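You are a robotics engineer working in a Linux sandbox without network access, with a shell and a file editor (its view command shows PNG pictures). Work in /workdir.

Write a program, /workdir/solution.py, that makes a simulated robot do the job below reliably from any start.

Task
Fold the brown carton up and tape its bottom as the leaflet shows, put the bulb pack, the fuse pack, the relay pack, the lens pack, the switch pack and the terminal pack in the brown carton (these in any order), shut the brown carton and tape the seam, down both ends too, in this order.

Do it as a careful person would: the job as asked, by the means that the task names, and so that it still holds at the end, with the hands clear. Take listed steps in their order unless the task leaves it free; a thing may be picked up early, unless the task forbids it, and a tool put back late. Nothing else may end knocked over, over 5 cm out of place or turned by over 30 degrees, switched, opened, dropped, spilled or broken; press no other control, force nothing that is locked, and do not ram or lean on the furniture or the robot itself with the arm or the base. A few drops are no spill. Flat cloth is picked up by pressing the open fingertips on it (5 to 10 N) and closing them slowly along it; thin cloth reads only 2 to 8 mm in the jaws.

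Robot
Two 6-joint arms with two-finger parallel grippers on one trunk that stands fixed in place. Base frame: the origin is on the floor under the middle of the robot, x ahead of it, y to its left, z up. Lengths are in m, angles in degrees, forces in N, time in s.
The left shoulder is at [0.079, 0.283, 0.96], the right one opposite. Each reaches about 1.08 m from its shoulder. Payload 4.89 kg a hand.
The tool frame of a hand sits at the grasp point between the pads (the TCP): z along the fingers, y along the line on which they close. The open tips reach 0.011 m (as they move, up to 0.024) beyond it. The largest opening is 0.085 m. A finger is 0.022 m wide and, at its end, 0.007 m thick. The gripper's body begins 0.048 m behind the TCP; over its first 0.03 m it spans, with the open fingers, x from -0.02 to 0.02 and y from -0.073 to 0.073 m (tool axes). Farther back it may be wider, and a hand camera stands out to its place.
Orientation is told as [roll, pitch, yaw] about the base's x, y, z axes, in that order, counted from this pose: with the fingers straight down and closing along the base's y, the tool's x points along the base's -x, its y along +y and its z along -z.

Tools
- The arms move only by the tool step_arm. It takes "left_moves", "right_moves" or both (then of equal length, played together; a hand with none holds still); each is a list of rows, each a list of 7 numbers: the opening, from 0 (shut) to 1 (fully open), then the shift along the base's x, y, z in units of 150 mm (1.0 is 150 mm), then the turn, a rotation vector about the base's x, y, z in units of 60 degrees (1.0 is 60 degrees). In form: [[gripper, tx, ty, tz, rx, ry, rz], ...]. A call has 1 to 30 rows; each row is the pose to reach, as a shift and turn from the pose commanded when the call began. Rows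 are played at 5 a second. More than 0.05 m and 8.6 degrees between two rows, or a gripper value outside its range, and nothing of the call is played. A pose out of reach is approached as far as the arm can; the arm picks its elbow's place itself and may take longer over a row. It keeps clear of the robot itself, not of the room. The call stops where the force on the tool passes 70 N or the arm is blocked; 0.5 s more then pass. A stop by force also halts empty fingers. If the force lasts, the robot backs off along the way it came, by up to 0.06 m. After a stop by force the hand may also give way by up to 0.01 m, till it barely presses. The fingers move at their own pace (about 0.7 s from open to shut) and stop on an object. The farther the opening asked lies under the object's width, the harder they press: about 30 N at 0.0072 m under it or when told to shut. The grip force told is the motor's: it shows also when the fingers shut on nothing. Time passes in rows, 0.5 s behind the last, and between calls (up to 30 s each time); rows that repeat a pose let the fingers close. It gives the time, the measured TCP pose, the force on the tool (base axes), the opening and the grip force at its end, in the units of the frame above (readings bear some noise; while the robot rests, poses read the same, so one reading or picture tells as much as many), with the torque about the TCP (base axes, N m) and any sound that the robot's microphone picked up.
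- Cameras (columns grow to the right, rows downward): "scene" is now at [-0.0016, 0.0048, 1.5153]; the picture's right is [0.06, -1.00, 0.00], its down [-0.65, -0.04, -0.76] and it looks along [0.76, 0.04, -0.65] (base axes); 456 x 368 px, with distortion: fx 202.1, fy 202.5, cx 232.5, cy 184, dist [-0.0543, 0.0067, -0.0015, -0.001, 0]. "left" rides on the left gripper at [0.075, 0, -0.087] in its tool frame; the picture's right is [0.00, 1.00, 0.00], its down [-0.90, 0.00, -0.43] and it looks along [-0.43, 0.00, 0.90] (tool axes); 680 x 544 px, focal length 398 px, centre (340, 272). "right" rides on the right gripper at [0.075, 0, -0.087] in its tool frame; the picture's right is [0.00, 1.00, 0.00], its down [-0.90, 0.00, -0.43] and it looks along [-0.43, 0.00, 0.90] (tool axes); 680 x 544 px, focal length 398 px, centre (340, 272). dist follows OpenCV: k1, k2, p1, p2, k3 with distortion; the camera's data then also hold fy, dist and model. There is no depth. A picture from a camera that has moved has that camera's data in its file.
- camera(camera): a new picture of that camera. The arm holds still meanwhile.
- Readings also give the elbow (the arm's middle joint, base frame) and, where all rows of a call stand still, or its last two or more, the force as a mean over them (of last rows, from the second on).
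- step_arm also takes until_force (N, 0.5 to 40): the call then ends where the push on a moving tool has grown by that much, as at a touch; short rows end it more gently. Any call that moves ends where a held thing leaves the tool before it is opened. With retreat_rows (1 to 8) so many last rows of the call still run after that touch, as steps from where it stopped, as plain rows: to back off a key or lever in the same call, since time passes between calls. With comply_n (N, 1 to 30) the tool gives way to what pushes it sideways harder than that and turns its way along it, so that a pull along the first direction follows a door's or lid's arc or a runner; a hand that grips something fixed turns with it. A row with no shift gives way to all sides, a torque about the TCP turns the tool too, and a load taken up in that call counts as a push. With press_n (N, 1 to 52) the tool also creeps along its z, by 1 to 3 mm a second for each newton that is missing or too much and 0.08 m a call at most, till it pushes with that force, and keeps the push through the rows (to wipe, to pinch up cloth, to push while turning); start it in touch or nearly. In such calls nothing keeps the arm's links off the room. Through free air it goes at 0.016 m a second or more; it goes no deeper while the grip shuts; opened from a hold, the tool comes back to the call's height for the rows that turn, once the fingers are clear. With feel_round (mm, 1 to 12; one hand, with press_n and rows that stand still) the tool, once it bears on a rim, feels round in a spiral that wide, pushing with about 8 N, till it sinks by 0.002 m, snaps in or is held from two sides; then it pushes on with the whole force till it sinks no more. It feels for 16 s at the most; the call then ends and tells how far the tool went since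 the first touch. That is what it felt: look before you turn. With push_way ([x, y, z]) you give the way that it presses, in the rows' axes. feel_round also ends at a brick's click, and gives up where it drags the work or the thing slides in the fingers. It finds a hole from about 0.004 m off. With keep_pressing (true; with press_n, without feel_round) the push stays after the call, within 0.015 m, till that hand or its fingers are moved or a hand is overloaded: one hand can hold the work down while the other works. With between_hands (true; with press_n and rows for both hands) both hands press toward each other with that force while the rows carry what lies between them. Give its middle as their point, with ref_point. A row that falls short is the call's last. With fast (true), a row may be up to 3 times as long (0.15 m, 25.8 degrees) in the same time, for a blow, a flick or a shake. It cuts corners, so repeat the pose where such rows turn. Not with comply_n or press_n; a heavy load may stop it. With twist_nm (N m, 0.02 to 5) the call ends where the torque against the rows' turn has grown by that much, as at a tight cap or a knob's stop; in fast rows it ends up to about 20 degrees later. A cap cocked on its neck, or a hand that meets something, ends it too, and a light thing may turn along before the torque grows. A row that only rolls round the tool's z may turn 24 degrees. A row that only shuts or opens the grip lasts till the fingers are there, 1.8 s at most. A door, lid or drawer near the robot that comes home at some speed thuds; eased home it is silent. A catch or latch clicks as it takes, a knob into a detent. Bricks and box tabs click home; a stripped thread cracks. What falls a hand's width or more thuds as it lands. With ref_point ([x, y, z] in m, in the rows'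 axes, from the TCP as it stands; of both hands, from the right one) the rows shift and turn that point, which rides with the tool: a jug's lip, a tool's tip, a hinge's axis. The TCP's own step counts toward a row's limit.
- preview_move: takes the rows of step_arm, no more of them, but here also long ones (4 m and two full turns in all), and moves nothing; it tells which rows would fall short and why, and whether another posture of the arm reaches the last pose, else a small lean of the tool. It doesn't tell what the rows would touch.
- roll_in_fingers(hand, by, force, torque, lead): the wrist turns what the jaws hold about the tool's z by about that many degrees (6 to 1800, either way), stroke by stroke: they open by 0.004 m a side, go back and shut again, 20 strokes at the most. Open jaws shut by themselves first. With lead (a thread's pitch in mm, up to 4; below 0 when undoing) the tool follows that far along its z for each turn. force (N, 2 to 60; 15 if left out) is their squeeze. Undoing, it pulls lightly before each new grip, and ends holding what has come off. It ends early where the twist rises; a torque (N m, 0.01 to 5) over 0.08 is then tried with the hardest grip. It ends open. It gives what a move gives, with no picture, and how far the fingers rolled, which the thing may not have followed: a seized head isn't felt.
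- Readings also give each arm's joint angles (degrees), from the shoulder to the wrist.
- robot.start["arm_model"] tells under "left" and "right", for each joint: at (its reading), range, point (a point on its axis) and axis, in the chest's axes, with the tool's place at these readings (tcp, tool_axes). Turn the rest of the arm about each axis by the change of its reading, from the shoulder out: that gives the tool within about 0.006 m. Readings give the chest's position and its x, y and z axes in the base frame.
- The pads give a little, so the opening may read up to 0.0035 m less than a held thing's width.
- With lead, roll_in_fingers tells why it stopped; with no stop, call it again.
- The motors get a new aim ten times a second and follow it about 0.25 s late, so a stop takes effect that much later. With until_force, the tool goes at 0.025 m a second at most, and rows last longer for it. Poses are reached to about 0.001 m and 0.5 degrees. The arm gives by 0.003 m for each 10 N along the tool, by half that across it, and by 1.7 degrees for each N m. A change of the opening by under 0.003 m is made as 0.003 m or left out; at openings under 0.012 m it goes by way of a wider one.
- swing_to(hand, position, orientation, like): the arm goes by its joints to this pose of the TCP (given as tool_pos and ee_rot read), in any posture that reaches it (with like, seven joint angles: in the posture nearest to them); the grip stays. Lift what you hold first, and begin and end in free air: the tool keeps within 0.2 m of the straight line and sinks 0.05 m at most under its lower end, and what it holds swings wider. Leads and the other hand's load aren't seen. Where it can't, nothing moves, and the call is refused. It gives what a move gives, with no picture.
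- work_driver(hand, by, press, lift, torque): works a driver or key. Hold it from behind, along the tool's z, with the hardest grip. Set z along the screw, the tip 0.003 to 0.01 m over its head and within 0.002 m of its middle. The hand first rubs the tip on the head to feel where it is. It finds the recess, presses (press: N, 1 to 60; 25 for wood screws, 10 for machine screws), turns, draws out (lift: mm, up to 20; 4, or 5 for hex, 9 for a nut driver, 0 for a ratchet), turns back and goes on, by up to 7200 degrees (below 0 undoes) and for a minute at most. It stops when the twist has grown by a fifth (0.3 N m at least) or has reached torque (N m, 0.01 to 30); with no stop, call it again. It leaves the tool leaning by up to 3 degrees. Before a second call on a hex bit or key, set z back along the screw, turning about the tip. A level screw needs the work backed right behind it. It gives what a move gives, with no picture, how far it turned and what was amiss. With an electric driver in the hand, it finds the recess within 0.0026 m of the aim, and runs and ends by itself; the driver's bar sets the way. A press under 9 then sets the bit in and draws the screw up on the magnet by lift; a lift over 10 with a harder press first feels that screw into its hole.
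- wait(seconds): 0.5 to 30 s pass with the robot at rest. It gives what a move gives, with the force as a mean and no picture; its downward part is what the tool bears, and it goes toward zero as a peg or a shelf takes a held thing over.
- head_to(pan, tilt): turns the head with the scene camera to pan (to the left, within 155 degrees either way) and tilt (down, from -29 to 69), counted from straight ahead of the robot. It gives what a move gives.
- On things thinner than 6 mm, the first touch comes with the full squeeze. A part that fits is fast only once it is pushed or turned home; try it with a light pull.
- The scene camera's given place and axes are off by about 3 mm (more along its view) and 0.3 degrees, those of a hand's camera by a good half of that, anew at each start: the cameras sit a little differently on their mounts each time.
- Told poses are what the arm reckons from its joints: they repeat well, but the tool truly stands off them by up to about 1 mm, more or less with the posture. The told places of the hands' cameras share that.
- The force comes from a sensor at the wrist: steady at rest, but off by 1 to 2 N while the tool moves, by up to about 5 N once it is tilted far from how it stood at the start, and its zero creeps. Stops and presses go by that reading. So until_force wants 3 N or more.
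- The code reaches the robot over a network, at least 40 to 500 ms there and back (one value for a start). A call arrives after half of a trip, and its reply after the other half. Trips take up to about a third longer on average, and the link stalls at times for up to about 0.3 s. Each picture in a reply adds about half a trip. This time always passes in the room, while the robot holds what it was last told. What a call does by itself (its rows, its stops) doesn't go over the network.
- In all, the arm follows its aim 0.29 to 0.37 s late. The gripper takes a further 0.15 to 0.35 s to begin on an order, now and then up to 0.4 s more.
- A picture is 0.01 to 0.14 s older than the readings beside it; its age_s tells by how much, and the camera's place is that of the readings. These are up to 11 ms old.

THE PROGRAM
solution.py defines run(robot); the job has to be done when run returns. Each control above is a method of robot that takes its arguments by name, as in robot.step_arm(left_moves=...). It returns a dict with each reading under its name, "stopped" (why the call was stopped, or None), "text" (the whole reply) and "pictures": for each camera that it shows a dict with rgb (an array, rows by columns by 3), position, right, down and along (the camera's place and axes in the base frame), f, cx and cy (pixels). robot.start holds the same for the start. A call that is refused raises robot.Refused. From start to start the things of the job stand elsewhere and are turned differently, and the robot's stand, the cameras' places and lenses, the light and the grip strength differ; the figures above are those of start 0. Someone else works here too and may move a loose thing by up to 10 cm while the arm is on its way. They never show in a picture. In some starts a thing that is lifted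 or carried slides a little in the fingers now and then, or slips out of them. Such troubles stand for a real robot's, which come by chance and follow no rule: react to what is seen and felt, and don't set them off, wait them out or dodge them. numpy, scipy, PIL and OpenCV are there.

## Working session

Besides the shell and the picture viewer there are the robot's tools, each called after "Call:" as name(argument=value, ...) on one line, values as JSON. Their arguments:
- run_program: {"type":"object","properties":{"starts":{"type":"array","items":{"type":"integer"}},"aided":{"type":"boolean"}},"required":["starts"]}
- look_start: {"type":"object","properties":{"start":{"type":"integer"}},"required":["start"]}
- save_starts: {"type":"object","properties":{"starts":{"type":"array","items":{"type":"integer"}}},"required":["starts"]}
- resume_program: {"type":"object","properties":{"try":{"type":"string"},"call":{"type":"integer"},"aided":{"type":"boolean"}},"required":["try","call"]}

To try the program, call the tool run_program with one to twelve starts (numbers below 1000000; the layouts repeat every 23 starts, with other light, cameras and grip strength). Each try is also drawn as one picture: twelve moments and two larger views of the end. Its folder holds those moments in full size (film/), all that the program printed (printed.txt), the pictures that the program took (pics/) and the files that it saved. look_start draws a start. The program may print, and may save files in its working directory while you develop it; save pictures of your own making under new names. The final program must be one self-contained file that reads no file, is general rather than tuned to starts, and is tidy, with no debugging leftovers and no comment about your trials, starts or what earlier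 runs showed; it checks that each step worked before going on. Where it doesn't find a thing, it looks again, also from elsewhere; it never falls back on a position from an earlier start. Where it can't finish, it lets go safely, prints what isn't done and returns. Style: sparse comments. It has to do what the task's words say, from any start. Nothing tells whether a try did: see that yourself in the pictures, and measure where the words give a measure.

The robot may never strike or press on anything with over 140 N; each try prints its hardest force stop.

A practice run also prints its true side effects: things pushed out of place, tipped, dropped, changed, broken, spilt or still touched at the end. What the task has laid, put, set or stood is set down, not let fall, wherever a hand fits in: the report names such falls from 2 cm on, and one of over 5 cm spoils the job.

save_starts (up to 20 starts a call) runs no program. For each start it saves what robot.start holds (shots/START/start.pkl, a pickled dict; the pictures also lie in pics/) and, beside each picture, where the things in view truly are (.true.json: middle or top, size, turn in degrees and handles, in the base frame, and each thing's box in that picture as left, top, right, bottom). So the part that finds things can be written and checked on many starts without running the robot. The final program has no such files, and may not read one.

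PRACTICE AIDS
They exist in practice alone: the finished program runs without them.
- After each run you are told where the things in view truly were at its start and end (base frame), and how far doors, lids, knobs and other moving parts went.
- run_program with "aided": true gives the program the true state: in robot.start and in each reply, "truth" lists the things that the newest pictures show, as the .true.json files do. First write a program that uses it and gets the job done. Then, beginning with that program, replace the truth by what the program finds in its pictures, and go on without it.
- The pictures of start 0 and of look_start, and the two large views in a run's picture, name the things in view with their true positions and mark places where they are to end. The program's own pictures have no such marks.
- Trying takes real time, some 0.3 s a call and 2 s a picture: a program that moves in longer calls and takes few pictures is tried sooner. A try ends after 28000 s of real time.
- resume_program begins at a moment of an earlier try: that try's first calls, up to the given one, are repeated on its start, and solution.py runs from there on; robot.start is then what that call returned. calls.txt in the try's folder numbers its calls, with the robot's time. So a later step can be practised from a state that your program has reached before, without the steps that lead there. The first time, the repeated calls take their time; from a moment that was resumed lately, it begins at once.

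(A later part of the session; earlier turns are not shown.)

```bash
cd /workdir; cat src/c_arms.py src/z_run.py; cat dev/build dev/ed.py
```

```text
# ---------------------------------------------------------------- moving

def between(a, b, step, angle):
    """Poses from a (left out) to b in even steps, with b's opening."""
    swing = Rotation.from_matrix(b.R @ a.R.T).as_rotvec()
    count = max(1, math.ceil(max(math.dist(a.p, b.p) / step, math.degrees(np.linalg.norm(swing)) / angle) - 1e-6))
    return [Pose(a.p + (b.p - a.p) * i / count, Rotation.from_rotvec(swing * i / count).as_matrix() @ a.R, b.g)
            for i in range(1, count + 1)]


def arm_balls(h, q, pose, load=None, fingers=True):
    parts = [link_balls(h, q), hand_balls(pose, fingers)]
    return np.vstack(parts if load is None else parts + [placed(load, pose.p, pose.R)])


def margin(ways, boxes, work=(), load=None, least=-1.0):
    """The least room that the arms have along their ways; only the fingers may meet the work.

    Gives up as soon as it is below least."""
    room, before = 1.0, {}
    for i in range(max(map(len, ways.values()))):
        arms = []
        for h, way in ways.items():
            pose = way[min(i, len(way) - 1)]
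            q = joints(h, pose)
            if q is None or np.abs(q - before.get(h, q)).max() > 170:
                return -1.0
            before[h] = q
            room = min(room, freedom(q))
            if room < least:
                return room
            arms.append(arm_balls(h, q, pose, (load or {}).get(h)))
            room = min(room, gap(arms[-1], boxes), gap(arm_balls(h, q, pose, fingers=False), work))
        if len(arms) == 2:
            room = min(room, apart(*arms) - 0.01)
        if room < least:
            break
    return room


def best(options, rate, enough=0.012, need=-0.003):
    """The first option that is rated enough, or else the best one, with its rating."""
    found, top = None, need
    for option in options:
        room = rate(option, top)
        if room > top:
            found, top = option, room
            if room >= enough:
                break
    return found, top


def choose(options, rate, enough=0.012, need=-0.003):
    found, _ = best(options, rate, enough, need)
    if found is None:
        raise Failed('there is no room for the arms')
    return found


def raised(q, by):
    return q - vec(0, by, 0, by, 0, 0)


def joint_way(h, stops, g, step=0.04):
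    """The joint angles and poses along straight joint moves."""
    way = []
    for a, b in zip(stops, stops[1:]):
        d = np.abs(b - a)
        length = d[0] + d[1] + 0.7 * d[2] + 0.3 * (d[3] + d[4])
        swing = d[0] + abs((b - a) @ vec(0, 1, 1, -1, 0, 0)) + d[4] + d[5]
        count = max(1, math.ceil(max(math.radians(length) * 0.75 / step, swing / 10)))
        way += [a + (b - a) * i / count for i in range(1, count + 1)]
    return [(q, tool_pose(h, q, g)) for q in way]


class Arms:
    """The robot, with the poses last asked of its hands and the balls round what they carry."""

    def __init__(self, robot):
        self.robot, self.reading = robot, robot.start
        self.aim = {h: self.pose(h) for h in SIDE}
        self.load = dict.fromkeys(SIDE)

    def pose(self, h):
        R = Rotation.from_euler('xyz', self.reading[h + '_ee_rot'], degrees=True).as_matrix() @ DOWN
        return Pose(vec(*self.reading[h + '_tool_pos']), R, min(1.0, max(0.0, self.width(h) / SPAN)))

    def width(self, h):
        return self.reading[h + '_gripper_width']

    def squeeze(self, h):
        return self.reading[h + '_gripper_force']

    def force(self, h):
        return vec(*self.reading[h + '_force'])

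    def angles(self, h):
        return np.delete(vec(*self.reading[h + '_joint angles']), 2)

    def balls(self, h, loaded=True):
        return arm_balls(h, self.angles(h), self.pose(h), self.load[h] if loaded else None)

    def wait(self, seconds=0.5):
        self.reading = self.robot.wait(seconds=seconds)

    def play(self, ways, step=0.04, angle=8, guard=None):
        """Plays the hands' ways together, pose by pose; tells whether they got to the end."""
        rows = {h: [] for h in ways}
        for i in range(max(map(len, ways.values()))):
            pairs = {h: (rows[h][-1] if rows[h] else self.aim[h], way[min(i, len(way) - 1)]) for h, way in ways.items()}
            count = max(len(between(a, b, step, angle)) for a, b in pairs.values())
            for h, (a, b) in pairs.items():
                swing = np.linalg.norm(rotvec(b.R @ a.R.T))
                part = between(a, b, math.dist(a.p, b.p) / count + 1e-9, swing / count + 1e-9)
                rows[h] += part + [b] * (count - len(part))
        done, total = 0, len(next(iter(rows.values())))
        while done < total:
            moves = {h + '_moves': [[float(v) for v in (r.g, *(r.p - self.aim[h].p) / 0.15, *rotvec(r.R @ self.aim[h].R.T) / 60)]
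                                    for r in way[done:done + 30]] for h, way in rows.items()}
            self.reading = self.robot.step_arm(**moves, **({'until_force': guard} if guard else {}))
            why = self.reading['stopped']
            short = [h for h in ways if re.search(h + ' hand (out of reach|would meet)', self.reading['text'])]
            self.aim.update({h: way[done:done + 30][-1] for h, way in rows.items()})
            for h in SIDE if why else short:
                self.aim[h] = self.pose(h)._replace(g=self.aim[h].g)
            self.check_loads()
            row = re.search(r'row (\d+)', why or '')
            if row and 'left the tool' in why:
                done += max(1, int(row.group(1)) - 1)
            elif why or short:
                return False
            else:
                done += 30
        return True

    def check_loads(self):
        for h in SIDE:
            if self.load[h] is not None and (self.squeeze(h) < 0.8 or self.width(h) < 0.015):
                self.load[h] = None
                raise Slipped('a thing has slipped out of the %s hand' % h)

    def do(self, ways, **how):
        if not self.play(ways, **how):
            raise Failed(self.reading['stopped'] or 'a hand fell short')

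    def move(self, h, *way, **how):
        self.do({h: way}, **how)

    def grip(self, **openings):
        self.play({h: [self.aim[h]._replace(g=g)] * 3 for h, g in openings.items()})

    def gripping(self, ways):
        """The ways with the grips kept as they are."""
        return {h: [pose._replace(g=self.aim[h].g) for pose in way] for h, way in ways.items()}

    def route(self, h, goal, boxes):
        """A way through free air to goal, arching as little as will do."""
        first, last, other = joints(h, self.aim[h]), joints(h, goal), self.balls(OTHER[h])
        if last is None:
            raise Failed('a place is out of reach')
        first = self.angles(h) if first is None else first
        g = max(goal.g, self.aim[h].g)

        def room(q, pose):
            balls = arm_balls(h, q, pose, self.load[h])
            return min(gap(balls, boxes), apart(balls, other) - 0.01)

        def rate(way, least):
            found = 1.0
            for q, pose in way:
                # close to its ends, a way need not have more room than they have
                slack = max(0.0, *(0.03 - r - 0.25 * math.dist(pose.p, p) for p, r in ends))
                found = min(found, room(q, pose) + slack, 1.0 if (q > LIMITS[:, 0]).all() else -1.0)
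                if found < least:
                    break
            return found

        ends = [(pose.p, room(q, pose._replace(g=g))) for q, pose in ((first, self.aim[h]), (last, goal))]
        rest = joints(h, REST[h])
        arches = sorted(itertools.product((0, 5, 10, 17, 26), repeat=2), key=sum)
        sidesteps = (joints(h, shifted(self.aim[h], heading(yaw) * 0.05)) for yaw in range(0, 360, 45))
        for starts in ([[first]], ([first, q] for q in sidesteps if q is not None)):
            stops = (start + [raised(start[-1], a)] * (a > 0) + via + [raised(last, b)] * (b > 0) + [last]
                     for start in starts for via in ([], [raised((first + last) / 2, 20)], [rest]) for a, b in arches)
            way, _ = best((joint_way(h, s, goal.g) for s in stops), rate, 0.027)
            if way:
                return [pose for _, pose in way[:-1]] + [goal]
        raise Failed('there is no way for the %s hand' % h)

    def look(self, *hands):
        self.wait()
        balls = np.vstack([self.balls(h, loaded=False) for h in SIDE])
        return [View(self.robot.camera(camera=h)['pictures'][h], balls) for h in hands]


REST = {LEFT: Pose(vec(0.58, 0.3, 1.15), DOWN, 1.0), RIGHT: Pose(vec(0.58, -0.55, 1.15), DOWN, 1.0)}


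def run(robot):
    job = Job(robot)
    undone, reasons = job.work()
    if undone:
        for ending in (job.let_go, job.withdraw):
            with contextlib.suppress(Failed, robot.Refused):
                ending()
        print('Not done: %s (%s).' % (', '.join(undone), reasons[0]))
#!/usr/bin/env python3
# build [steps,comma,separated|all] [state file]
import sys,glob
src=''.join(open(f).read() for f in sorted(glob.glob('/workdir/src/[a-z]_*.py')))
if len(sys.argv)>1:
    steps=sys.argv[1]; res=sys.argv[2] if len(sys.argv)>2 else ''
    if res and not res.startswith('/'): res='/workdir/runs/'+res
    src+='\nRESUME=%r\nTRACE=%r\n'%(res,open('/workdir/dev/trace.txt').read().split())
    src+=open('/workdir/dev/wrap.py').read()
    if steps.endswith('.py'): src+='\n'+open(steps).read()
    else: src+='\ndef script(job):\n'+''.join('    job.%s\n'%(s if '(' in s else s+'()') for s in steps.split(','))
open('/workdir/solution.py','w').write(src); compile(src,'solution.py','exec'); print(len(src.splitlines()),'lines')
def sub(f,*pairs):
    f='/workdir/src/'+{'a':'a_geo','b':'b_see','c':'c_arms','d':'d_ways','e':'e_job','z':'z_run'}.get(f,f)+'.py' if '/' not in f else f
    s=open(f).read()
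    for a,b in pairs:
        assert s.count(a)==1,(a,s.count(a))
        s=s.replace(a,b)
    open(f,'w').write(s)
def cut(f,a,b,new):
    f='/workdir/src/'+{'a':'a_geo','b':'b_see','c':'c_arms','d':'d_ways','e':'e_job','z':'z_run'}.get(f,f)+'.py' if '/' not in f else f
    s=open(f).read(); assert s.count(a)==1,(a,s.count(a))
    i=s.index(a); j=s.index(b,i+1) if b else len(s)
    open(f,'w').write(s[:i]+new+s[j:])
```

```bash
cd /workdir; cat src/d_ways.py
```

```text
# ---------------------------------------------------------------- the hands' ways
# Each plan is a dict of stages, and each stage gives the poses for one hand or for both.

def up(pose, by, g=None):
    return shifted(pose, EZ * by, g)


def viewing(h, target, swing, slant, distance):
    """The open hand with target in the free part of its picture, seen from about the hand's shoulder."""
    yaw = bearing(target - shoulder(h)) + swing * -SIDE[h]
    R = leaning(yaw, slant - 14)
    return Pose(target - distance * (heading(yaw) * sin(slant) - EZ * cos(slant)) - R @ CAMERA, R, 1)


def pinching(carton, name, angle, along, reach, lean, flip, g=0.0):
    """Fingers on both faces of a flap, reach from its crease, swung by lean along it."""
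    crease, way, rise, normal = carton.flap(name, angle)
    R = frame(way * sin(lean) - rise * cos(lean), normal * flip)
    return tips_at(crease + way * along + rise * reach + normal * CARD / 2, R, 0)._replace(g=g)


def pushing(carton, name, angle, along, reach, R, g, off=0.0, face=1):
    """Fingertips on the outer (or inner) face of a flap."""
    crease, way, rise, normal = carton.flap(name, angle)
    return touching(crease + way * along + rise * reach + normal * (CARD * (face > 0) + off * face), normal * face, R, g)


def pitched(yaw, pitch):
    """Tool axes for a flap that points at the robot: one finger under it, the camera to the right."""
    f = heading(yaw + 90)
    return frame(f * cos(pitch) - EZ * sin(pitch), -EZ * cos(pitch) - f * sin(pitch))


def blended(carton, goal, t):
    return replace(carton, x=carton.x + (goal.x - carton.x) * t, y=carton.y + (goal.y - carton.y) * t,
                   yaw=carton.yaw + (goal.yaw - carton.yaw) * t)


def dragging_plan(flat, goal):
    """The open right hand presses on the flat carton and slides it to goal."""
    places = [blended(flat, goal, t) for t in np.linspace(0, 1, 6)]
    way = [tips_at(place.at(0, 0, 2 * CARD - 0.002), leaning(place.yaw + 90, 0), 1) for place in places]
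    return {'hover': {RIGHT: [up(way[0], 0.12)]}, 'near': {RIGHT: [up(way[0], 0.015)]}, 'drag': {RIGHT: way},
            'leave': {RIGHT: [up(way[-1], 0.12)]}}


def opening_plan(flat, lean, pitch):
    """The left hand pins the lower wall at its end crease; the right lifts the upper wall by its flap."""
    e, homeward = flat.e, heading(bearing(shoulder(LEFT) - flat.middle))

    def pin(corner, press):
        normal = EZ * cos(corner) - e * sin(corner)
        edge = flat.at(-0.18, 0, CARD) + 0.009 * (e * cos(corner) + EZ * sin(corner))
        edge += normal * (CARD + max(0.0, 0.022 * sin(corner - lean)) - press)
        return tips_at(edge + 0.011 * (e * cos(lean) + EZ * sin(lean)), leaning(flat.yaw, lean), 0.85)

    def scoop(out, z):
        R = pitched(flat.yaw, 35)
        return tips_at(flat.at(0.005, -out, z) - R[:, 1] * 0.3 * SPAN / 2, R, 0.3)

    def hold(corner, slope, g=0.0):
        R = pitched(flat.yaw, max(pitch, slope))
        crease = flat.at(0.005 - SHORT * (1 - cos(corner)), -WALL / 2, 1.5 * CARD + SHORT * sin(corner))
        return tips_at(crease - R[:, 2] * (FLAP - 0.028), R, 0)._replace(g=g)

    rising, falling = [12, 16, *range(20, 91, 5)], (80, 70, 60, 50, 40, 35)
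    return {
        'hover': {LEFT: [shifted(pin(2, -0.06), homeward * 0.04)], RIGHT: [scoop(0.16, 0.09)]},
        'near': {LEFT: [pin(2, -0.01)], RIGHT: [scoop(0.135, 0.0065)]},
        'pin': {LEFT: [pin(2, 0.008)]},
        'scoop': {RIGHT: [scoop(*at) for at in ((0.12, 0.0065), (0.116, 0.011), (0.105, 0.012), (0.098, 0.016), (0.098, 0.026))]},
        'reach': {RIGHT: [hold(9, 22, 0.15)]},
        'open': {LEFT: [pin(c, max(0.001, 0.008 - c * 0.00015)) for c in rising] + [pin(c, 0) for c in falling],
                 RIGHT: [hold(c + 1, 25 - c * 0.4) for c in rising] + [hold(c, 0) for c in falling]},
        'leave': {LEFT: [shifted(pin(35, 0), EZ * 0.03 - e * 0.01 + homeward * 0.015),
                         shifted(pin(35, 0), EZ * 0.1 + homeward * 0.08)]},
    }


def standing_plan(start, carton):
    """Swings the carton that the right hand holds level by a flap till it hangs, and stands it on its other flaps."""
    goal = pinching(carton, 'left', 0, -0.07, FLAP - 0.028, 0, -1)
    yaw, f = bearing(start.R[:, 0]), carton.f
    # the carton's foot drags till it hangs, and is then swung out to the left
    return {
        'swing': {RIGHT: [Pose(start.p + EZ * 0.085, pitched(yaw, 20), 0),
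                          Pose(vec(*start.p[:2], goal.p[2] + 0.06), pitched(yaw, 55), 0),
                          Pose(goal.p + EZ * 0.06 - f * 0.06, pitched(carton.yaw, 75), 0),
                          shifted(goal, EZ * 0.02 - f * 0.02)]},
        'stand': {RIGHT: [shifted(goal, EZ * 0.002 - f * 0.02), goal]},
        'leave': {RIGHT: [up(goal, 0.07, 0.3)]},
    }


def squaring_plan(carton, goal, beyond, lean, bend, left, right):
    """Both hands take the short flaps, shear the tube beyond square and set it down square at goal."""
    def hands(state, lift, g=0.0, out=0.0):
        return [up(pinching(state, name, -out, k * 0.012, FLAP - 0.034, -k * lean, flip, g), lift)
                for name, k, flip in (('near', -1, left), ('far', 1, right))]

    def stage(*pairs):
        return dict(zip(SIDE, map(list, zip(*pairs))))

    def mixed(t):
        return replace(blended(carton, goal, t), corner=carton.corner + (beyond - carton.corner) * t)

    return {
        'hover': stage(hands(carton, 0.06, 0.3)),
        'reach': stage(hands(carton, 0, 0.3)),
        'shear': stage(hands(carton, 0.008), *(hands(mixed(t), 0.008, out=bend * min(1.0, 2 * t)) for t in steps(0, 1, 0.06))),
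        'square': stage(*(hands(replace(goal, corner=c), 0.008, out=bend) for c in steps(beyond, 90, 6)), hands(goal, 0, out=bend)),
        'leave': stage([backed(pose, 0.05) for pose in hands(goal, 0, 0.6, bend)]),
    }


def short_flaps_plan(carton, beyond, leans, left, right):
    """Both short flaps are pushed in together, far enough to stay low."""
    plan = {'hover': {}, 'fold': {}, 'leave': {}}
    for h, name, flip, slant in ((LEFT, 'near', left, leans[0]), (RIGHT, 'far', right, leans[1])):
        out, angle = carton.crease(name)[2], getattr(carton, name)
        R = frame(-EZ * cos(slant) - out * sin(slant), cross(out, EZ) * flip)
        first = pushing(carton, name, angle, 0, 0.05, R, 0.3, 0.018)
        fold = [pushing(carton, name, a, 0, 0.05, R, 0.3) for a in (*np.linspace(angle, beyond, 17), *np.linspace(beyond, 55, 9))]
        plan['hover'][h], plan['fold'][h], plan['leave'][h] = [backed(first, 0.06)], [first] + fold, [backed(fold[-1], 0.08)]
    return plan


def tip_reach_on_flap(angle):
    return 0.055 - 0.015 * max(0.0, angle - 45) / 45


def straddling(carton, angle, off=0.0):
    """The open left hand with one finger on the left flap; at 90 degrees it stands across the seam."""
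    crease, way, rise, normal = carton.flap('left', angle)
    tip = crease - way * 0.04 + rise * tip_reach_on_flap(angle) + normal * (CARD + off)
    return tips_at(tip - carton.f * 0.4 * SPAN + EZ * 0.011 * sin(35), leaning(carton.yaw, 35), 0.8)


def closing(carton, angle, off=0.0):
    """The shut right hand on the outside of the right flap."""
    return pushing(carton, 'right', angle, 0.05, tip_reach_on_flap(angle), leaning(carton.yaw + 90, 25), 0, off)


def long_flaps_plan(carton):
    """The left flap is laid over the short ones while these are held down; then both long ones are shut and held."""
    def pinch(angle, g=0.0):
        return pinching(carton, 'left', angle, -0.078, 0.046, 60, 1, g)

    press = touching(carton.on_lid(0, -0.022, -0.0096), EZ, leaning(carton.yaw + 90, 10), 1)
    outside = shifted(closing(carton, carton.right, 0.018), -carton.f * 0.018)
    return {
        'hover': {LEFT: [backed(pinch(carton.left, 0.4), 0.06)], RIGHT: [up(press, 0.11)]},
        'reach': {LEFT: [pinch(carton.left, 0.4)]},
        'press': {RIGHT: [up(press, 0.045), press]},
        'lay': {LEFT: [pinch(a) for a in steps(carton.left, 60, 8)]},
        'cross': {RIGHT: [up(press, 0.11), up(outside, 0.07), outside]},
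        'shut right': {RIGHT: [closing(carton, a) for a in (carton.right, *steps(carton.right, 96, 8))]},
        'ease': {LEFT: [pinch(a) for a in (50, 42, 35)]},
        'change': {LEFT: [backed(pinch(35, 0.25), 0.07), up(backed(pinch(35, 0.25), 0.06), 0.05),
                          up(straddling(carton, 12, 0.015), 0.05), straddling(carton, 12, 0.015)]},
        'shut left': {LEFT: [straddling(carton, a) for a in steps(20, 90, 8)] + [up(straddling(carton, 90), -0.009)]},
        'leave': {RIGHT: [up(closing(carton, 96), 0.08)]},
    }


def shutting_plan(carton):
    """For long flaps that already lie over the short ones."""
    plan = long_flaps_plan(replace(carton, right=25))
    return {'hover': {LEFT: plan['change'][LEFT][-2:-1], RIGHT: plan['cross'][RIGHT][-2:-1]},
            'reach': {LEFT: plan['change'][LEFT][-1:], RIGHT: plan['cross'][RIGHT][-1:]},
            **{stage: plan[stage] for stage in ('shut right', 'shut left', 'leave')}}


Hold = namedtuple('Hold', 'roller R')


def on_handle(gun, lean, half_turns=0, place=HANDLE):
    """The fingers on the gun's handle, swung by lean toward its head."""
    return Pose(gun.at(place), leaning(gun.yaw, lean) @ turn(EZ, 180 * half_turns), 0.6)


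def gun_hold(lean):
    """The roller and the gun's axes in the tool frame."""
    R = on_handle(Gun(0, 0, 0), lean).R.T
    return Hold(R @ (ROLLER - HANDLE), R)


def gun_between(gun, goal, t):
    """The gun on its way to goal, turning about its roll, and so that its handle does not swing to the back on the right."""
    yaw = goal.yaw + (wrap(gun.yaw + 45) - 45 - goal.yaw) * (1 - t)
    x, y, _ = gun.at(ROLL) + (goal.at(ROLL) - gun.at(ROLL)) * t - Gun(0, 0, yaw, gun.side).at(ROLL)
    return Gun(x, y, yaw, gun.side)


def handling_plan(way):
    """The right hand takes hold at the first pose of a way and lets go at its last."""
    return {'hover': {RIGHT: [backed(way[0], 0.09)]}, 'reach': {RIGHT: way[:1]},
            'carry': {RIGHT: [pose._replace(g=0) for pose in way]},
            'leave': {RIGHT: way[-1:] * 4 + [backed(way[-1], 0.09)]}}


def sliding_plan(gun, goal, lean, half_turns):
    """Takes the gun to goal by its handle, without lifting its head off the table."""
    way = [on_handle(gun_between(gun, goal, t), lean, half_turns, HANDLE - EX * 0.04) for t in np.linspace(0, 1, 16)]
    return handling_plan(way[:1] + [up(pose, 0.003) for pose in way] + way[-1:])


def righting_plan(gun):
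    """The level hand takes the end of the handle, beyond the table's edge, and turns the gun over its roll."""
    ahead = heading(gun.yaw)
    grasp = Pose(gun.middle - ahead * 0.035, frame(ahead, EZ), 1)
    return handling_plan([carried(grasp, turn(ahead, a), grasp.p, grasp.p + EZ * (0.083 * sin(a) + 0.029 * (abs(cos(a)) - 1)))
                          for a in range(0, 181, 10)])


def raking_plan(roll, goal, yaw, lean):
    """The fingers come down on the gun's roll, behind the knob of its hub, and draw it to goal."""
    first, last = (touching(p + unit(roll - goal) * 0.022, EZ, leaning(yaw, lean), 0.15) for p in (roll, goal))
    return {'hover': {RIGHT: [up(first, 0.08)]}, 'touch': {RIGHT: [up(first, -0.014)]}, 'draw': {RIGHT: [first, last]}}


def toppling_plan(gun, yaw, lean):
    """The fingers sweep across the roll of a standing gun, high enough to pass over it once it lies on its plate."""
    first, last = (touching(gun.at(ROLL + EZ * off) + EZ * 0.03, EZ, leaning(yaw, lean), 0) for off in (0.075, -0.02))
    return {'hover': {RIGHT: [up(first, 0.09)]}, 'sweep': {RIGHT: [first, last, up(last, 0.09)]}}


def rolling(carton, hold, along, high, tilt):
    """The right hand with the roller's middle at a place over the seam and the gun swung by tilt from hanging."""
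    ahead = carton.e * sin(tilt) - EZ * cos(tilt)
    R = axes(ahead, cross(ahead, carton.f)) @ hold.R.T
    return Pose(carton.on_lid(along, 0, high) - R @ hold.roller, R, 0)


def roll_at(hand, hold):
    return hand.p + hand.R @ (hold.roller + hold.R @ (ROLL - ROLLER))


def swinging(hold, x, y, yaw, dip):
    """The right hand with the gun's roll over a place, and its head dipped and just clear of the table."""
    hand = Pose(np.zeros(3), turn(EZ, yaw) @ turn(EY, dip) @ hold.R.T, 0)
    return shifted(hand, vec(x, y, TABLE + 0.065) - (*roll_at(hand, hold)[:2], (hand.R @ hold.roller)[2]))


def bringing_way(carton, hold, start, place, yaw):
    """Carries the gun low and level to place, turning it to yaw, and then tips it up behind the carton."""
    first = vec(*roll_at(start, hold)[:2], bearing(start.R @ hold.R[:, 0]), 0)
    level = vec(*place, yaw, 0)
    hanging = vec(*roll_at(rolling(carton, hold, 0.17, 0, 0), hold)[:2], carton.yaw - 90, 90)
    stations = [first, level, level + (hanging - level) * (0.35, 0.35, 0.7, 0.5), hanging]
    way = [first] + [at for a, b in zip(stations, stations[1:]) for at in np.linspace(a, b, 7)[1:]]
    return [swinging(hold, *at) for at in way] + [rolling(carton, hold, 0.15, 0.02, 0)]


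def taping_plan(carton, hold, lean, far=0.0, lid=0.0, beside=0.0, near=0.0):
    """Up the far wall, along the seam and down the near wall; the last four add to the press at these places."""
    def gun(*places):
        return {RIGHT: [rolling(carton, hold, *place) for place in places]}

    z = unit(carton.e - carton.f) * sin(lean) - EZ * cos(lean)
    side = touching(carton.on_lid(0, 0.06, -0.008), EZ, frame(z, cross(z, carton.f)), 0)
    a, b, top, low, lower = 0.114 - far, -0.112 + near, 0.0075 - lid, -0.055, -0.072 - lid
    arc = [(a - 0.009 * (1 - cos(t)), top - 0.0095 * (1 - sin(t)), t / 6 - 15) for t in (20, 45, 70, 90)]
    return {
        'ready': {**gun((0.15, 0.02, 0)), LEFT: [up(straddling(carton, 90), -0.009)]},
        'behind': gun((0.145, -0.02, -15), (0.135, low, -15)),
        'far wall': gun((a, low, -15)),
        'rise': gun((a, -0.002, -15), *arc),
        'lid': gun((0.095, top, 0)),
        'first third': gun((0.04, top, 0)),
        'change': {LEFT: [up(straddling(carton, 90), 0.025), Pose(carton.on_lid(-0.07, 0.06, 0.06), side.R, 0),
                          up(side, 0.035), up(side, 0.01)]},
        'beside': {LEFT: [up(side, -beside)]},
        'seam': gun((-0.03, top, 15), (-0.1, top, 35)),
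        'corner': gun((-0.112, top, 40), (-0.124, top - 0.0055, 45), (-0.126, top - 0.0155, 50), (-0.124, top - 0.0195, 55)),
        'near wall': gun((b, top - 0.0195, 55)),
        'sink': gun((b, lower, 55)),
        'part': gun((-0.17, lower, 46), (-0.17, 0.09, 36)),
        'back': {**gun((-0.1, top + 0.064, 30), (0.03, top + 0.044, 10), (0.15, top + 0.044, 0)), LEFT: [backed(side, 0.06)]},
    }


def tipped(carton):
    """The carton after a quarter turn about its seam that brings its top to the left."""
    return replace(carton, stance='side' if carton.stance == 'inverted' else 'upright', near=0, far=0, left=0, right=0)


def tipping_way(carton, goal, h, slant, swing, flip, press):
    """One hand's share in squeezing the end walls and giving the carton a quarter turn."""
    out = -SIDE[h] * carton.e
    away = EZ * cos(swing) - carton.f * sin(swing)
    R = frame(-out * cos(slant) - away * sin(slant), cross(away, out) * flip)
    wall = touching(carton.middle + out * (LONG / 2 + CARD) - away * 0.004, out, R, 0.6)
    held = shifted(wall, -out * press)

    def at(t, lift):
        angle = 90 * t
        R = turn(EZ, (goal.yaw - carton.yaw) * t) @ turn(carton.e, -angle)
        below = WALL / 2 + FLAP if carton.stance == 'inverted' else SHORT / 2 + CARD
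        beside = SHORT / 2 + CARD if carton.stance == 'inverted' else WALL / 2 + CARD
        middle = carton.middle + (goal.middle - carton.middle) * t
        middle[2] = TABLE + below * cos(angle) + beside * sin(angle) + lift
        return carried(held, R, carton.middle, middle)

    carry = [at(0, 0.012)] + [at(t, 0.022) for t in steps(0, 0.93, 0.06)] + [at(1, 0.012)]
    out_then = -SIDE[h] * goal.e
    return {'hover': [shifted(wall, out * 0.03 + EZ * 0.03)], 'near': [shifted(wall, out * 0.008)], 'squeeze': [held],
            'carry': carry, 'set': [at(1, 0)],
            'leave': [shifted(at(1, 0), out_then * 0.025), shifted(at(1, 0.05), out_then * 0.035)]}


def joined(left, right):
    return {stage: {LEFT: left[stage], RIGHT: right[stage]} for stage in left}


def holding(pack, across, lean, half_turns, slack):
    """Fingers on the upper half of the two sides that lie across one of the pack's level axes."""
    R = leaning(pack.yaw + 90 * (1 - across) + 180 * half_turns, lean)
    return Pose(pack.middle + EZ * (pack.size[2] / 2 - 0.012) - R[:, 2] * 0.013, R, (pack.size[across] + slack) / SPAN)


def fetching_plan(h, pack, *grip):
    grasp = holding(pack, *grip, 0.022)
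    return {'hover': {h: [backed(grasp, 0.08)]}, 'reach': {h: [grasp]}, 'lift': {h: [up(holding(pack, *grip, 0), 0.05)]}}


def setting_plan(h, berth, *grip):
    """Sets the held pack down, rolled onto the lower edge that faces the berth's open side."""
    pack, toward, roll, high = berth
    edge = pack.middle + toward * pack.size[1] / 2 - EZ * pack.size[2] / 2
    held, free = (carried(holding(pack, *grip, slack), turn(cross(EZ, toward), roll), edge, edge) for slack in (0, 0.01))
    return {'hover': {h: [up(held, high)]}, 'sink': {h: [up(held, z) for z in steps(high, 0, 0.04)]},
            'release': {h: [free] * 3}, 'leave': {h: [backed(free, 0.025), up(backed(free, 0.025), high - 0.025)]}}


Berth = namedtuple('Berth', 'pack toward roll high')


def berth_in(carton, size, column, row, base=None):
    """A place for a pack in the carton; the outer columns lie on the short flaps and need the hand leant inward."""
    floor = base or TABLE + CARD * (1 + abs(column))
    pack = Pack(*carton.at(0.062 * column, 0.033 * row, 0)[:2], carton.yaw + 90, floor, size)
    return Berth(pack, -carton.e * (column or 1), 20 * abs(column), TABLE + 0.2 - floor)


def nudged(berth, by):
    x, y, _ = berth.pack.middle + berth.toward * by
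    return berth._replace(pack=replace(berth.pack, x=x, y=y))


def spreading_plan(carton, beyond, lean, flip):
    """The long flaps are pushed outward together from inside, so that a hand fits between them."""
    ways = []
    for name, R in (('left', leaning(carton.yaw, lean)), ('right', leaning(carton.yaw + 90 * (1 - flip), 0))):
        angle, along = getattr(carton, name), -0.03 * FLAPS[name][1]
        first = pushing(carton, name, angle, along, 0.05, R, 0, 0.012, -1)
        spread = [pushing(carton, name, a, along, 0.05, R, 0, 0, -1) for a in (*np.linspace(angle, -beyond, 10), -55, -40)]
        ways.append({'hover': [backed(first, 0.06)], 'spread': [first] + spread, 'leave': [backed(spread[-1], 0.07)]})
    return joined(*ways)


def shifting_plan(carton, goal, name, lean, flip):
    """The right hand takes an upper flap and slides the carton to goal."""
    def hand(t, lift=0.0, g=0.0):
        return up(pinching(blended(carton, goal, t), name, None, 0, FLAP - 0.03, lean, flip, g), lift)

    return {'hover': {RIGHT: [backed(hand(0, g=0.4), 0.06)]}, 'reach': {RIGHT: [hand(0, g=0.4)]},
            'slide': {RIGHT: [hand(t, 0.001) for t in np.linspace(0, 1, 12)] + [hand(1)]},
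            'leave': {RIGHT: [backed(hand(1, g=0.4), 0.06)]}}


def flattened(plan):
    """The poses of all stages in turn, with a resting hand's pose repeated."""
    ways = {h: [] for stage in plan.values() for h in stage}
    for stage in plan.values():
        count = max(map(len, stage.values()))
        for h, way in ways.items():
            part = stage.get(h) or way[-1:]
            way += part + part[-1:] * (count - len(part))
    return ways


def room_for(build, boxes, work=(), load=None):
    """Rates a plan's options by the room that they leave the arms."""
    return lambda option, least: margin(flattened(build(*option)), boxes, work, load, least)
```

```bash
cd /workdir; cat dev/fuzz.py; echo ------; cat dev/dry.py; echo -----; cat dev/e38.py; grep -n "joints(" src/*.py
```

```text
import sys; ARGS=sys.argv[1:]; sys.argv=sys.argv[:1]
exec(open('/workdir/dev/dry.py').read().rsplit("if __name__",1)[0])
import re
# fuzz.py seed layouts reps steps
RUNS={}
for d in sorted(glob.glob('/workdir/runs/0[56][346]_*')):
    L=open(d+'/log.txt').read(); m=re.search(r'== #(\d+) \S+ move_pack',L)
    if m: RUNS[int(d.split('start')[1])%23]=(d.split('/')[-1],int(re.search(r'== #(\d+) \S+ stand_carton',L)[1]),int(m[1]))
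class Fuzz(Dry):
    def see_carton(s,*a,**k):
        Dry.see_carton(s,*a,**k); c=s.carton
        if not s.packed:
            d=rng.normal(0,0.004,2); s.carton=replace(c,x=c.x+d[0],y=c.y+d[1],yaw=c.yaw+rng.normal(0,1.5))
    def hold_shut(s,plan):
        c=s.carton; d=c.f*rng.uniform(0,0.012); s.carton=replace(c,x=c.x+d[0],y=c.y+d[1]); Dry.hold_shut(s,plan)
    def start_tape(s,plan):
        for k in ('behind','far wall','rise','lid','first third'): s.do(plan()[k])
        return rng.uniform(-0.007,0.004)
    def free_place(s,name,p,far,spin):
        for _ in range(80):
            d=heading(rng.uniform(0,360))*rng.uniform(0.03,far); x,y=p.x+d[0],p.y+d[1]
            q=replace(p,x=x,y=y,floor=s.floor_at(x,y))
            if spin: q=replace(q,yaw=rng.uniform(0,180),size=tuple(PACK[i] for i in [(0,1,2),(0,1,2),(0,2,1),(1,2,0)][rng.integers(4)]))
            on=[over(s.tray,c[:2],-0.005) for c in footprint(q.boxes())]
            if (all(on) or spin and not any(on)) and x>s.edge+0.03 and y<s.end-0.03 and x<s.edge+.36 and not over(s.carton.inside,q.middle[:2]) and gap(footprint(q.boxes()),[o.boxes()[0] for k,o in s.packs.items() if k!=name]+s.carton.boxes())>(0.002 if spin else 0.01): return q
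        return p
    def take_pack(s,name,h,*grip):
        p=s.packs[name]; s.log.append(name[0]+h[0].upper())
        if s.shoves and rng.random()<0.3:
            s.shoves-=1; s.park(OTHER[h]); s.arrive(fetching_plan(h,p,*grip)['hover']); s.packs[name]=s.free_place(name,p,0.1,False); s.log.append('~'); s.seek_packs([name],p.middle); return False
        out=Job.take_pack(s,name,h,*grip)
        if s.slips and rng.random()<0.2:
            s.slips-=1; s.load[h]=None; s.packs[name]=s.free_place(name,p,0.15,True); s.log.append('!'); s.let_go(); s.see_carton(); s.seek_packs([name],s.tray.c); return False
        return out
    def seek_packs(s,names,place):
        h = LEFT if place[1] > s.carton.y + 0.1 else RIGHT
        s.park(OTHER[h]); s.view_of(place,{h:STEEP_VIEWPOINTS},.3)
        if not s.packs and not s.packed: s.packs=dict(s.true_packs)
    def lift_hand(s,h):
        try: Job.lift_hand(s,h)
        except Failed: pass
seed=int(ARGS[0])
for rep in range(int(ARGS[2])):
  for n in (sorted(RUNS) if ARGS[1]=='all' else map(int,ARGS[1].split(','))):
    rng=np.random.default_rng([seed+rep,n]); run,a,b=RUNS[n]; j=Fuzz(Fake()); st=state(run,a); t0=time.time(); j.log=[]; j.shoves=j.slips=1
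    for k in ('edge','end','tray','carton','gun'): setattr(j,k,st[k])
    j.gun_place=j.gun; j.true_packs=state(run,b)['packs']
    try:
        j.overview(SURVEYS[0])
        for step in (ARGS[3] if len(ARGS)>3 else 'fold_up,seal,turn_over,open_wide,pack_up,seal,withdraw').split(','): getattr(j,step)()
        _print(seed+rep,n,'ok cpu %.0f'%(time.time()-t0),{'-'.join(k):v for k,v in NEAR.items() if v[0]<5} or '',flush=True); NEAR.clear()
    except Exception as e:
        _print(seed+rep,n,'FAIL',repr(e)[:70],[f.name+':%d'%f.lineno for f in traceback.extract_tb(e.__traceback__) if 'src' in f.filename][:6],''.join(j.log),'cpu %.0f'%(time.time()-t0),flush=True)
        pickle.dump({k:v for k,v in vars(j).items() if k!='robot'},open('/tmp/fz_%d_%d.pkl'%(seed+rep,n),'wb'))
------
exec(open('/workdir/dev/worlds.py').read().split("if __name__")[0])
import pickle, traceback
EDGE={0:.676,2:.676,6:.676,9:.676,11:.584,12:.584,13:.63,16:.676,17:.676,1:.584,5:.584,7:.676,8:.63,10:.63,14:.676,15:.584,19:.63}
PARTS=dict(fore=slice(0,7),upper=slice(7,12),wrist=slice(12,16),flange=slice(17,20),hand=slice(20,None)); NEAR={}
class Fake:
    Refused=type('Refused',(Exception,),{})
    def __init__(s):
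        s.p={LEFT:Pose(vec(.7064,.3743,1.0026),DOWN,1),RIGHT:Pose(vec(.58,-.208,.968),DOWN,1)}; s.t=0; s.n=0; s.start=s.read(); s.bad=[]
    def read(s):
        r=dict(stopped=None,text='',clock=s.t)
        for h,p in s.p.items():
            q=joints(h,p)
            r.update({h+'_tool_pos':p.p,h+'_ee_rot':Rotation.from_matrix(p.R@DOWN.T).as_euler('xyz',degrees=True),h+'_gripper_width':p.g*SPAN,h+'_force':[0,0,0],h+'_joint angles':np.insert(q,2,0)})
        return r
    def wait(s,seconds): s.t+=seconds; s.n+=1; return s.read()
    def step_arm(s,until_force=None,**m):
        s.n+=1; seq={h:[s.p[h]] for h in SIDE}
        for k,rows in m.items():
            h=k[:-6]; a=b=s.p[h]; assert 1<=len(rows)<=30
            for r in rows:
                c=Pose(a.p+vec(*r[1:4])*.15,Rotation.from_rotvec(np.radians(vec(*r[4:])*60)).as_matrix()@a.R,r[0])
                assert math.dist(b.p,c.p)<=.05 and np.linalg.norm(rotvec(c.R@b.R.T))<=8.6 and 0<=r[0]<=1,(r,)
                q=joints(h,c); q0=joints(h,b)
                if q is None or freedom(q)<-0.031 or (q<LIMITS[:,0]-1.3).any() or (q>LIMITS[:,1]+1.3).any() or abs(q-q0).max()>100: raise Failed('FAKE reach %s %s %s'%(h,c.p,q))
                b=c; seq[h].append(c)
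            s.p[h]=b
        s.t+=len(rows)*.2+.5
        where='/'.join([f.name for f in traceback.extract_stack() if f.filename.endswith('e_job.py')][-2:])
        for i in range(1,len(rows)+1):
            A,B=(arm_balls(h,joints(h,p),p) for h in SIDE for p in [seq[h][min(i,len(seq[h])-1)]])
            D=np.linalg.norm(A[:,None,:3]-B[None,:,:3],axis=2)-A[:,None,3]-B[None,:,3]; D=np.minimum(D,D.T)
            for ka,a in PARTS.items():
                for kb,b in PARTS.items():
                    if ka<=kb: NEAR[ka,kb]=min(NEAR.get((ka,kb),(999,)),(round(D[a,b].min()*1000),where))
        return s.read()
class Dry(Job):
    def check_pinch(s,*h): pass
    def check_loads(s): pass
    def width(s,h): return .022 if hasattr(s,"aim") and s.aim[h].g==0 and h==RIGHT and not s.packs else Job.width(s,h)
    def clasp(s,h,w): s.grip(**{h:w/SPAN}); return True
    def squeeze(s,h): return 5
    def see_carton(s,free=(),viewpoints=dict.fromkeys(SIDE,VIEWPOINTS),others=()): s.view_of(s.carton.middle+EZ*.02,viewpoints,.42)
    def stays(s,h): return True
    def pack_stays(s,name,h): return True
    def seek_packs(s,names,place): s.park(RIGHT); s.view_of(place,{LEFT:STEEP_VIEWPOINTS},.3); s.packs=dict(s.true_packs)
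    def tip_carton(s): s.k=0; Job.tip_carton(s)
    def views(s,*h): return [None]*len(h)
    def bear(s,h,stage,way,force,*a): s.do(stage(0)); return 0
    def resting_force(s,h): return np.zeros(3)
    def force(s,h):
        s.k=getattr(s,'k',0)+1
        return -SIDE[h]*s.carton.e*10*((s.k-1)//2%2)
bears_label=lambda *a:True
tape_share=lambda *a:1
fit_gun=lambda v,g,far:(g,1)
find_roller=lambda v,e,p,hold:hold
fmt=lambda c:'(%.3f %.3f %d)'%(c.x,c.y,c.yaw)
_print=print
VERB=len(sys.argv)>3
def print(*a,**k):
    if VERB or not str(a[0]).startswith('   '): _print(*a,**k)
def setup(n):
    if n==17:
        W=pickle.load(open('/workdir/dev/worlds.pkl','rb'))[17]; tray=Box(*W[2]); flat=Carton(.85,-.31,-90,'flat'); gun=Gun(*W[4]); packs=world(16)[3]
        packs={k:replace(p,x=p.x+.012,y=p.y+.022) for k,p in packs.items()}
    else: flat,tray,gun,packs=world(n)
    j=Dry(Fake()); j.edge=EDGE[n]; j.end=tray.c[1]+.165; j.tray=tray; j.carton=flat
    j.gun=gun or Gun(j.edge+.115,flat.y-.3-.08*(n==13),10); j.true_packs=packs; j.gun_place=j.gun
    return j
def upright(s):
    s.carton=s.spot=s.work_spot('upright',(0.05,0.035,0.02)); s.carton=replace(s.carton,left=-36,right=-36)
Dry.upright=upright
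if __name__=='__main__':
  for n in map(int,sys.argv[2].split(',')) if len(sys.argv)>2 else sorted(EDGE):
    j=setup(n); t0=time.time(); out=[]
    try:
        j.overview(SURVEYS[0])
        for st in sys.argv[1].split(','):
            getattr(j,st)(); out.append('%s(%.2f %.2f %d)'%(st[:4],j.carton.x-j.edge,j.carton.y,j.carton.yaw))
        print(n,'ok',*out[-4:],'t%.0f calls %d cpu %.0f'%(j.robot.t,j.robot.n,time.time()-t0))
        print('  ',{'-'.join(k):v for k,v in NEAR.items() if v[0]<45}); NEAR.clear()
    except Exception as e:
        print(n,'FAIL',*out[-2:],repr(e)[:120],[f.name+':%d'%f.lineno for f in traceback.extract_tb(e.__traceback__)][1:5])
-----
def script(job):
    np.set_printoptions(precision=4,suppress=True)
    h=LEFT; job.aim[h]=job.aim[h]._replace(g=(0.042-0.0013)/SPAN); a=job.aim[h]
    _print('start',a.p,a.R[:,2],a.R[:,0],job.angles(h),job.width(h),job.force(h))
    job.play({h:[up(a,-0.1964)]},step=0.02,guard=8)
    _print(job.reading['stopped'],job.pose(h).p,job.angles(h),job.force(h),job.reading['left_moment'])
    job.wait(); _print(job.force(h),job.reading['left_moment'])
    job.move(RIGHT,*job.route(RIGHT,viewing(RIGHT,vec(.79,-.12,.8),0,40,.38),[]))
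    from PIL import Image
    Image.fromarray(np.hstack([job.robot.camera(camera=c)['pictures'][c]['rgb'] for c in SIDE])).save('m.png')
src/a_geo.py:167:def joints(h, pose):
src/c_arms.py:27:            q = joints(h, pose)
src/c_arms.py:160:        first, last, other = joints(h, self.aim[h]), joints(h, goal), self.balls(OTHER[h])
src/c_arms.py:181:        rest = joints(h, REST[h])
src/c_arms.py:183:        sidesteps = (joints(h, shifted(self.aim[h], heading(yaw) * 0.05)) for yaw in range(0, 360, 45))
src/e_job.py:97:            there = arm_balls(h, joints(h, goal), goal, self.load[h])
```

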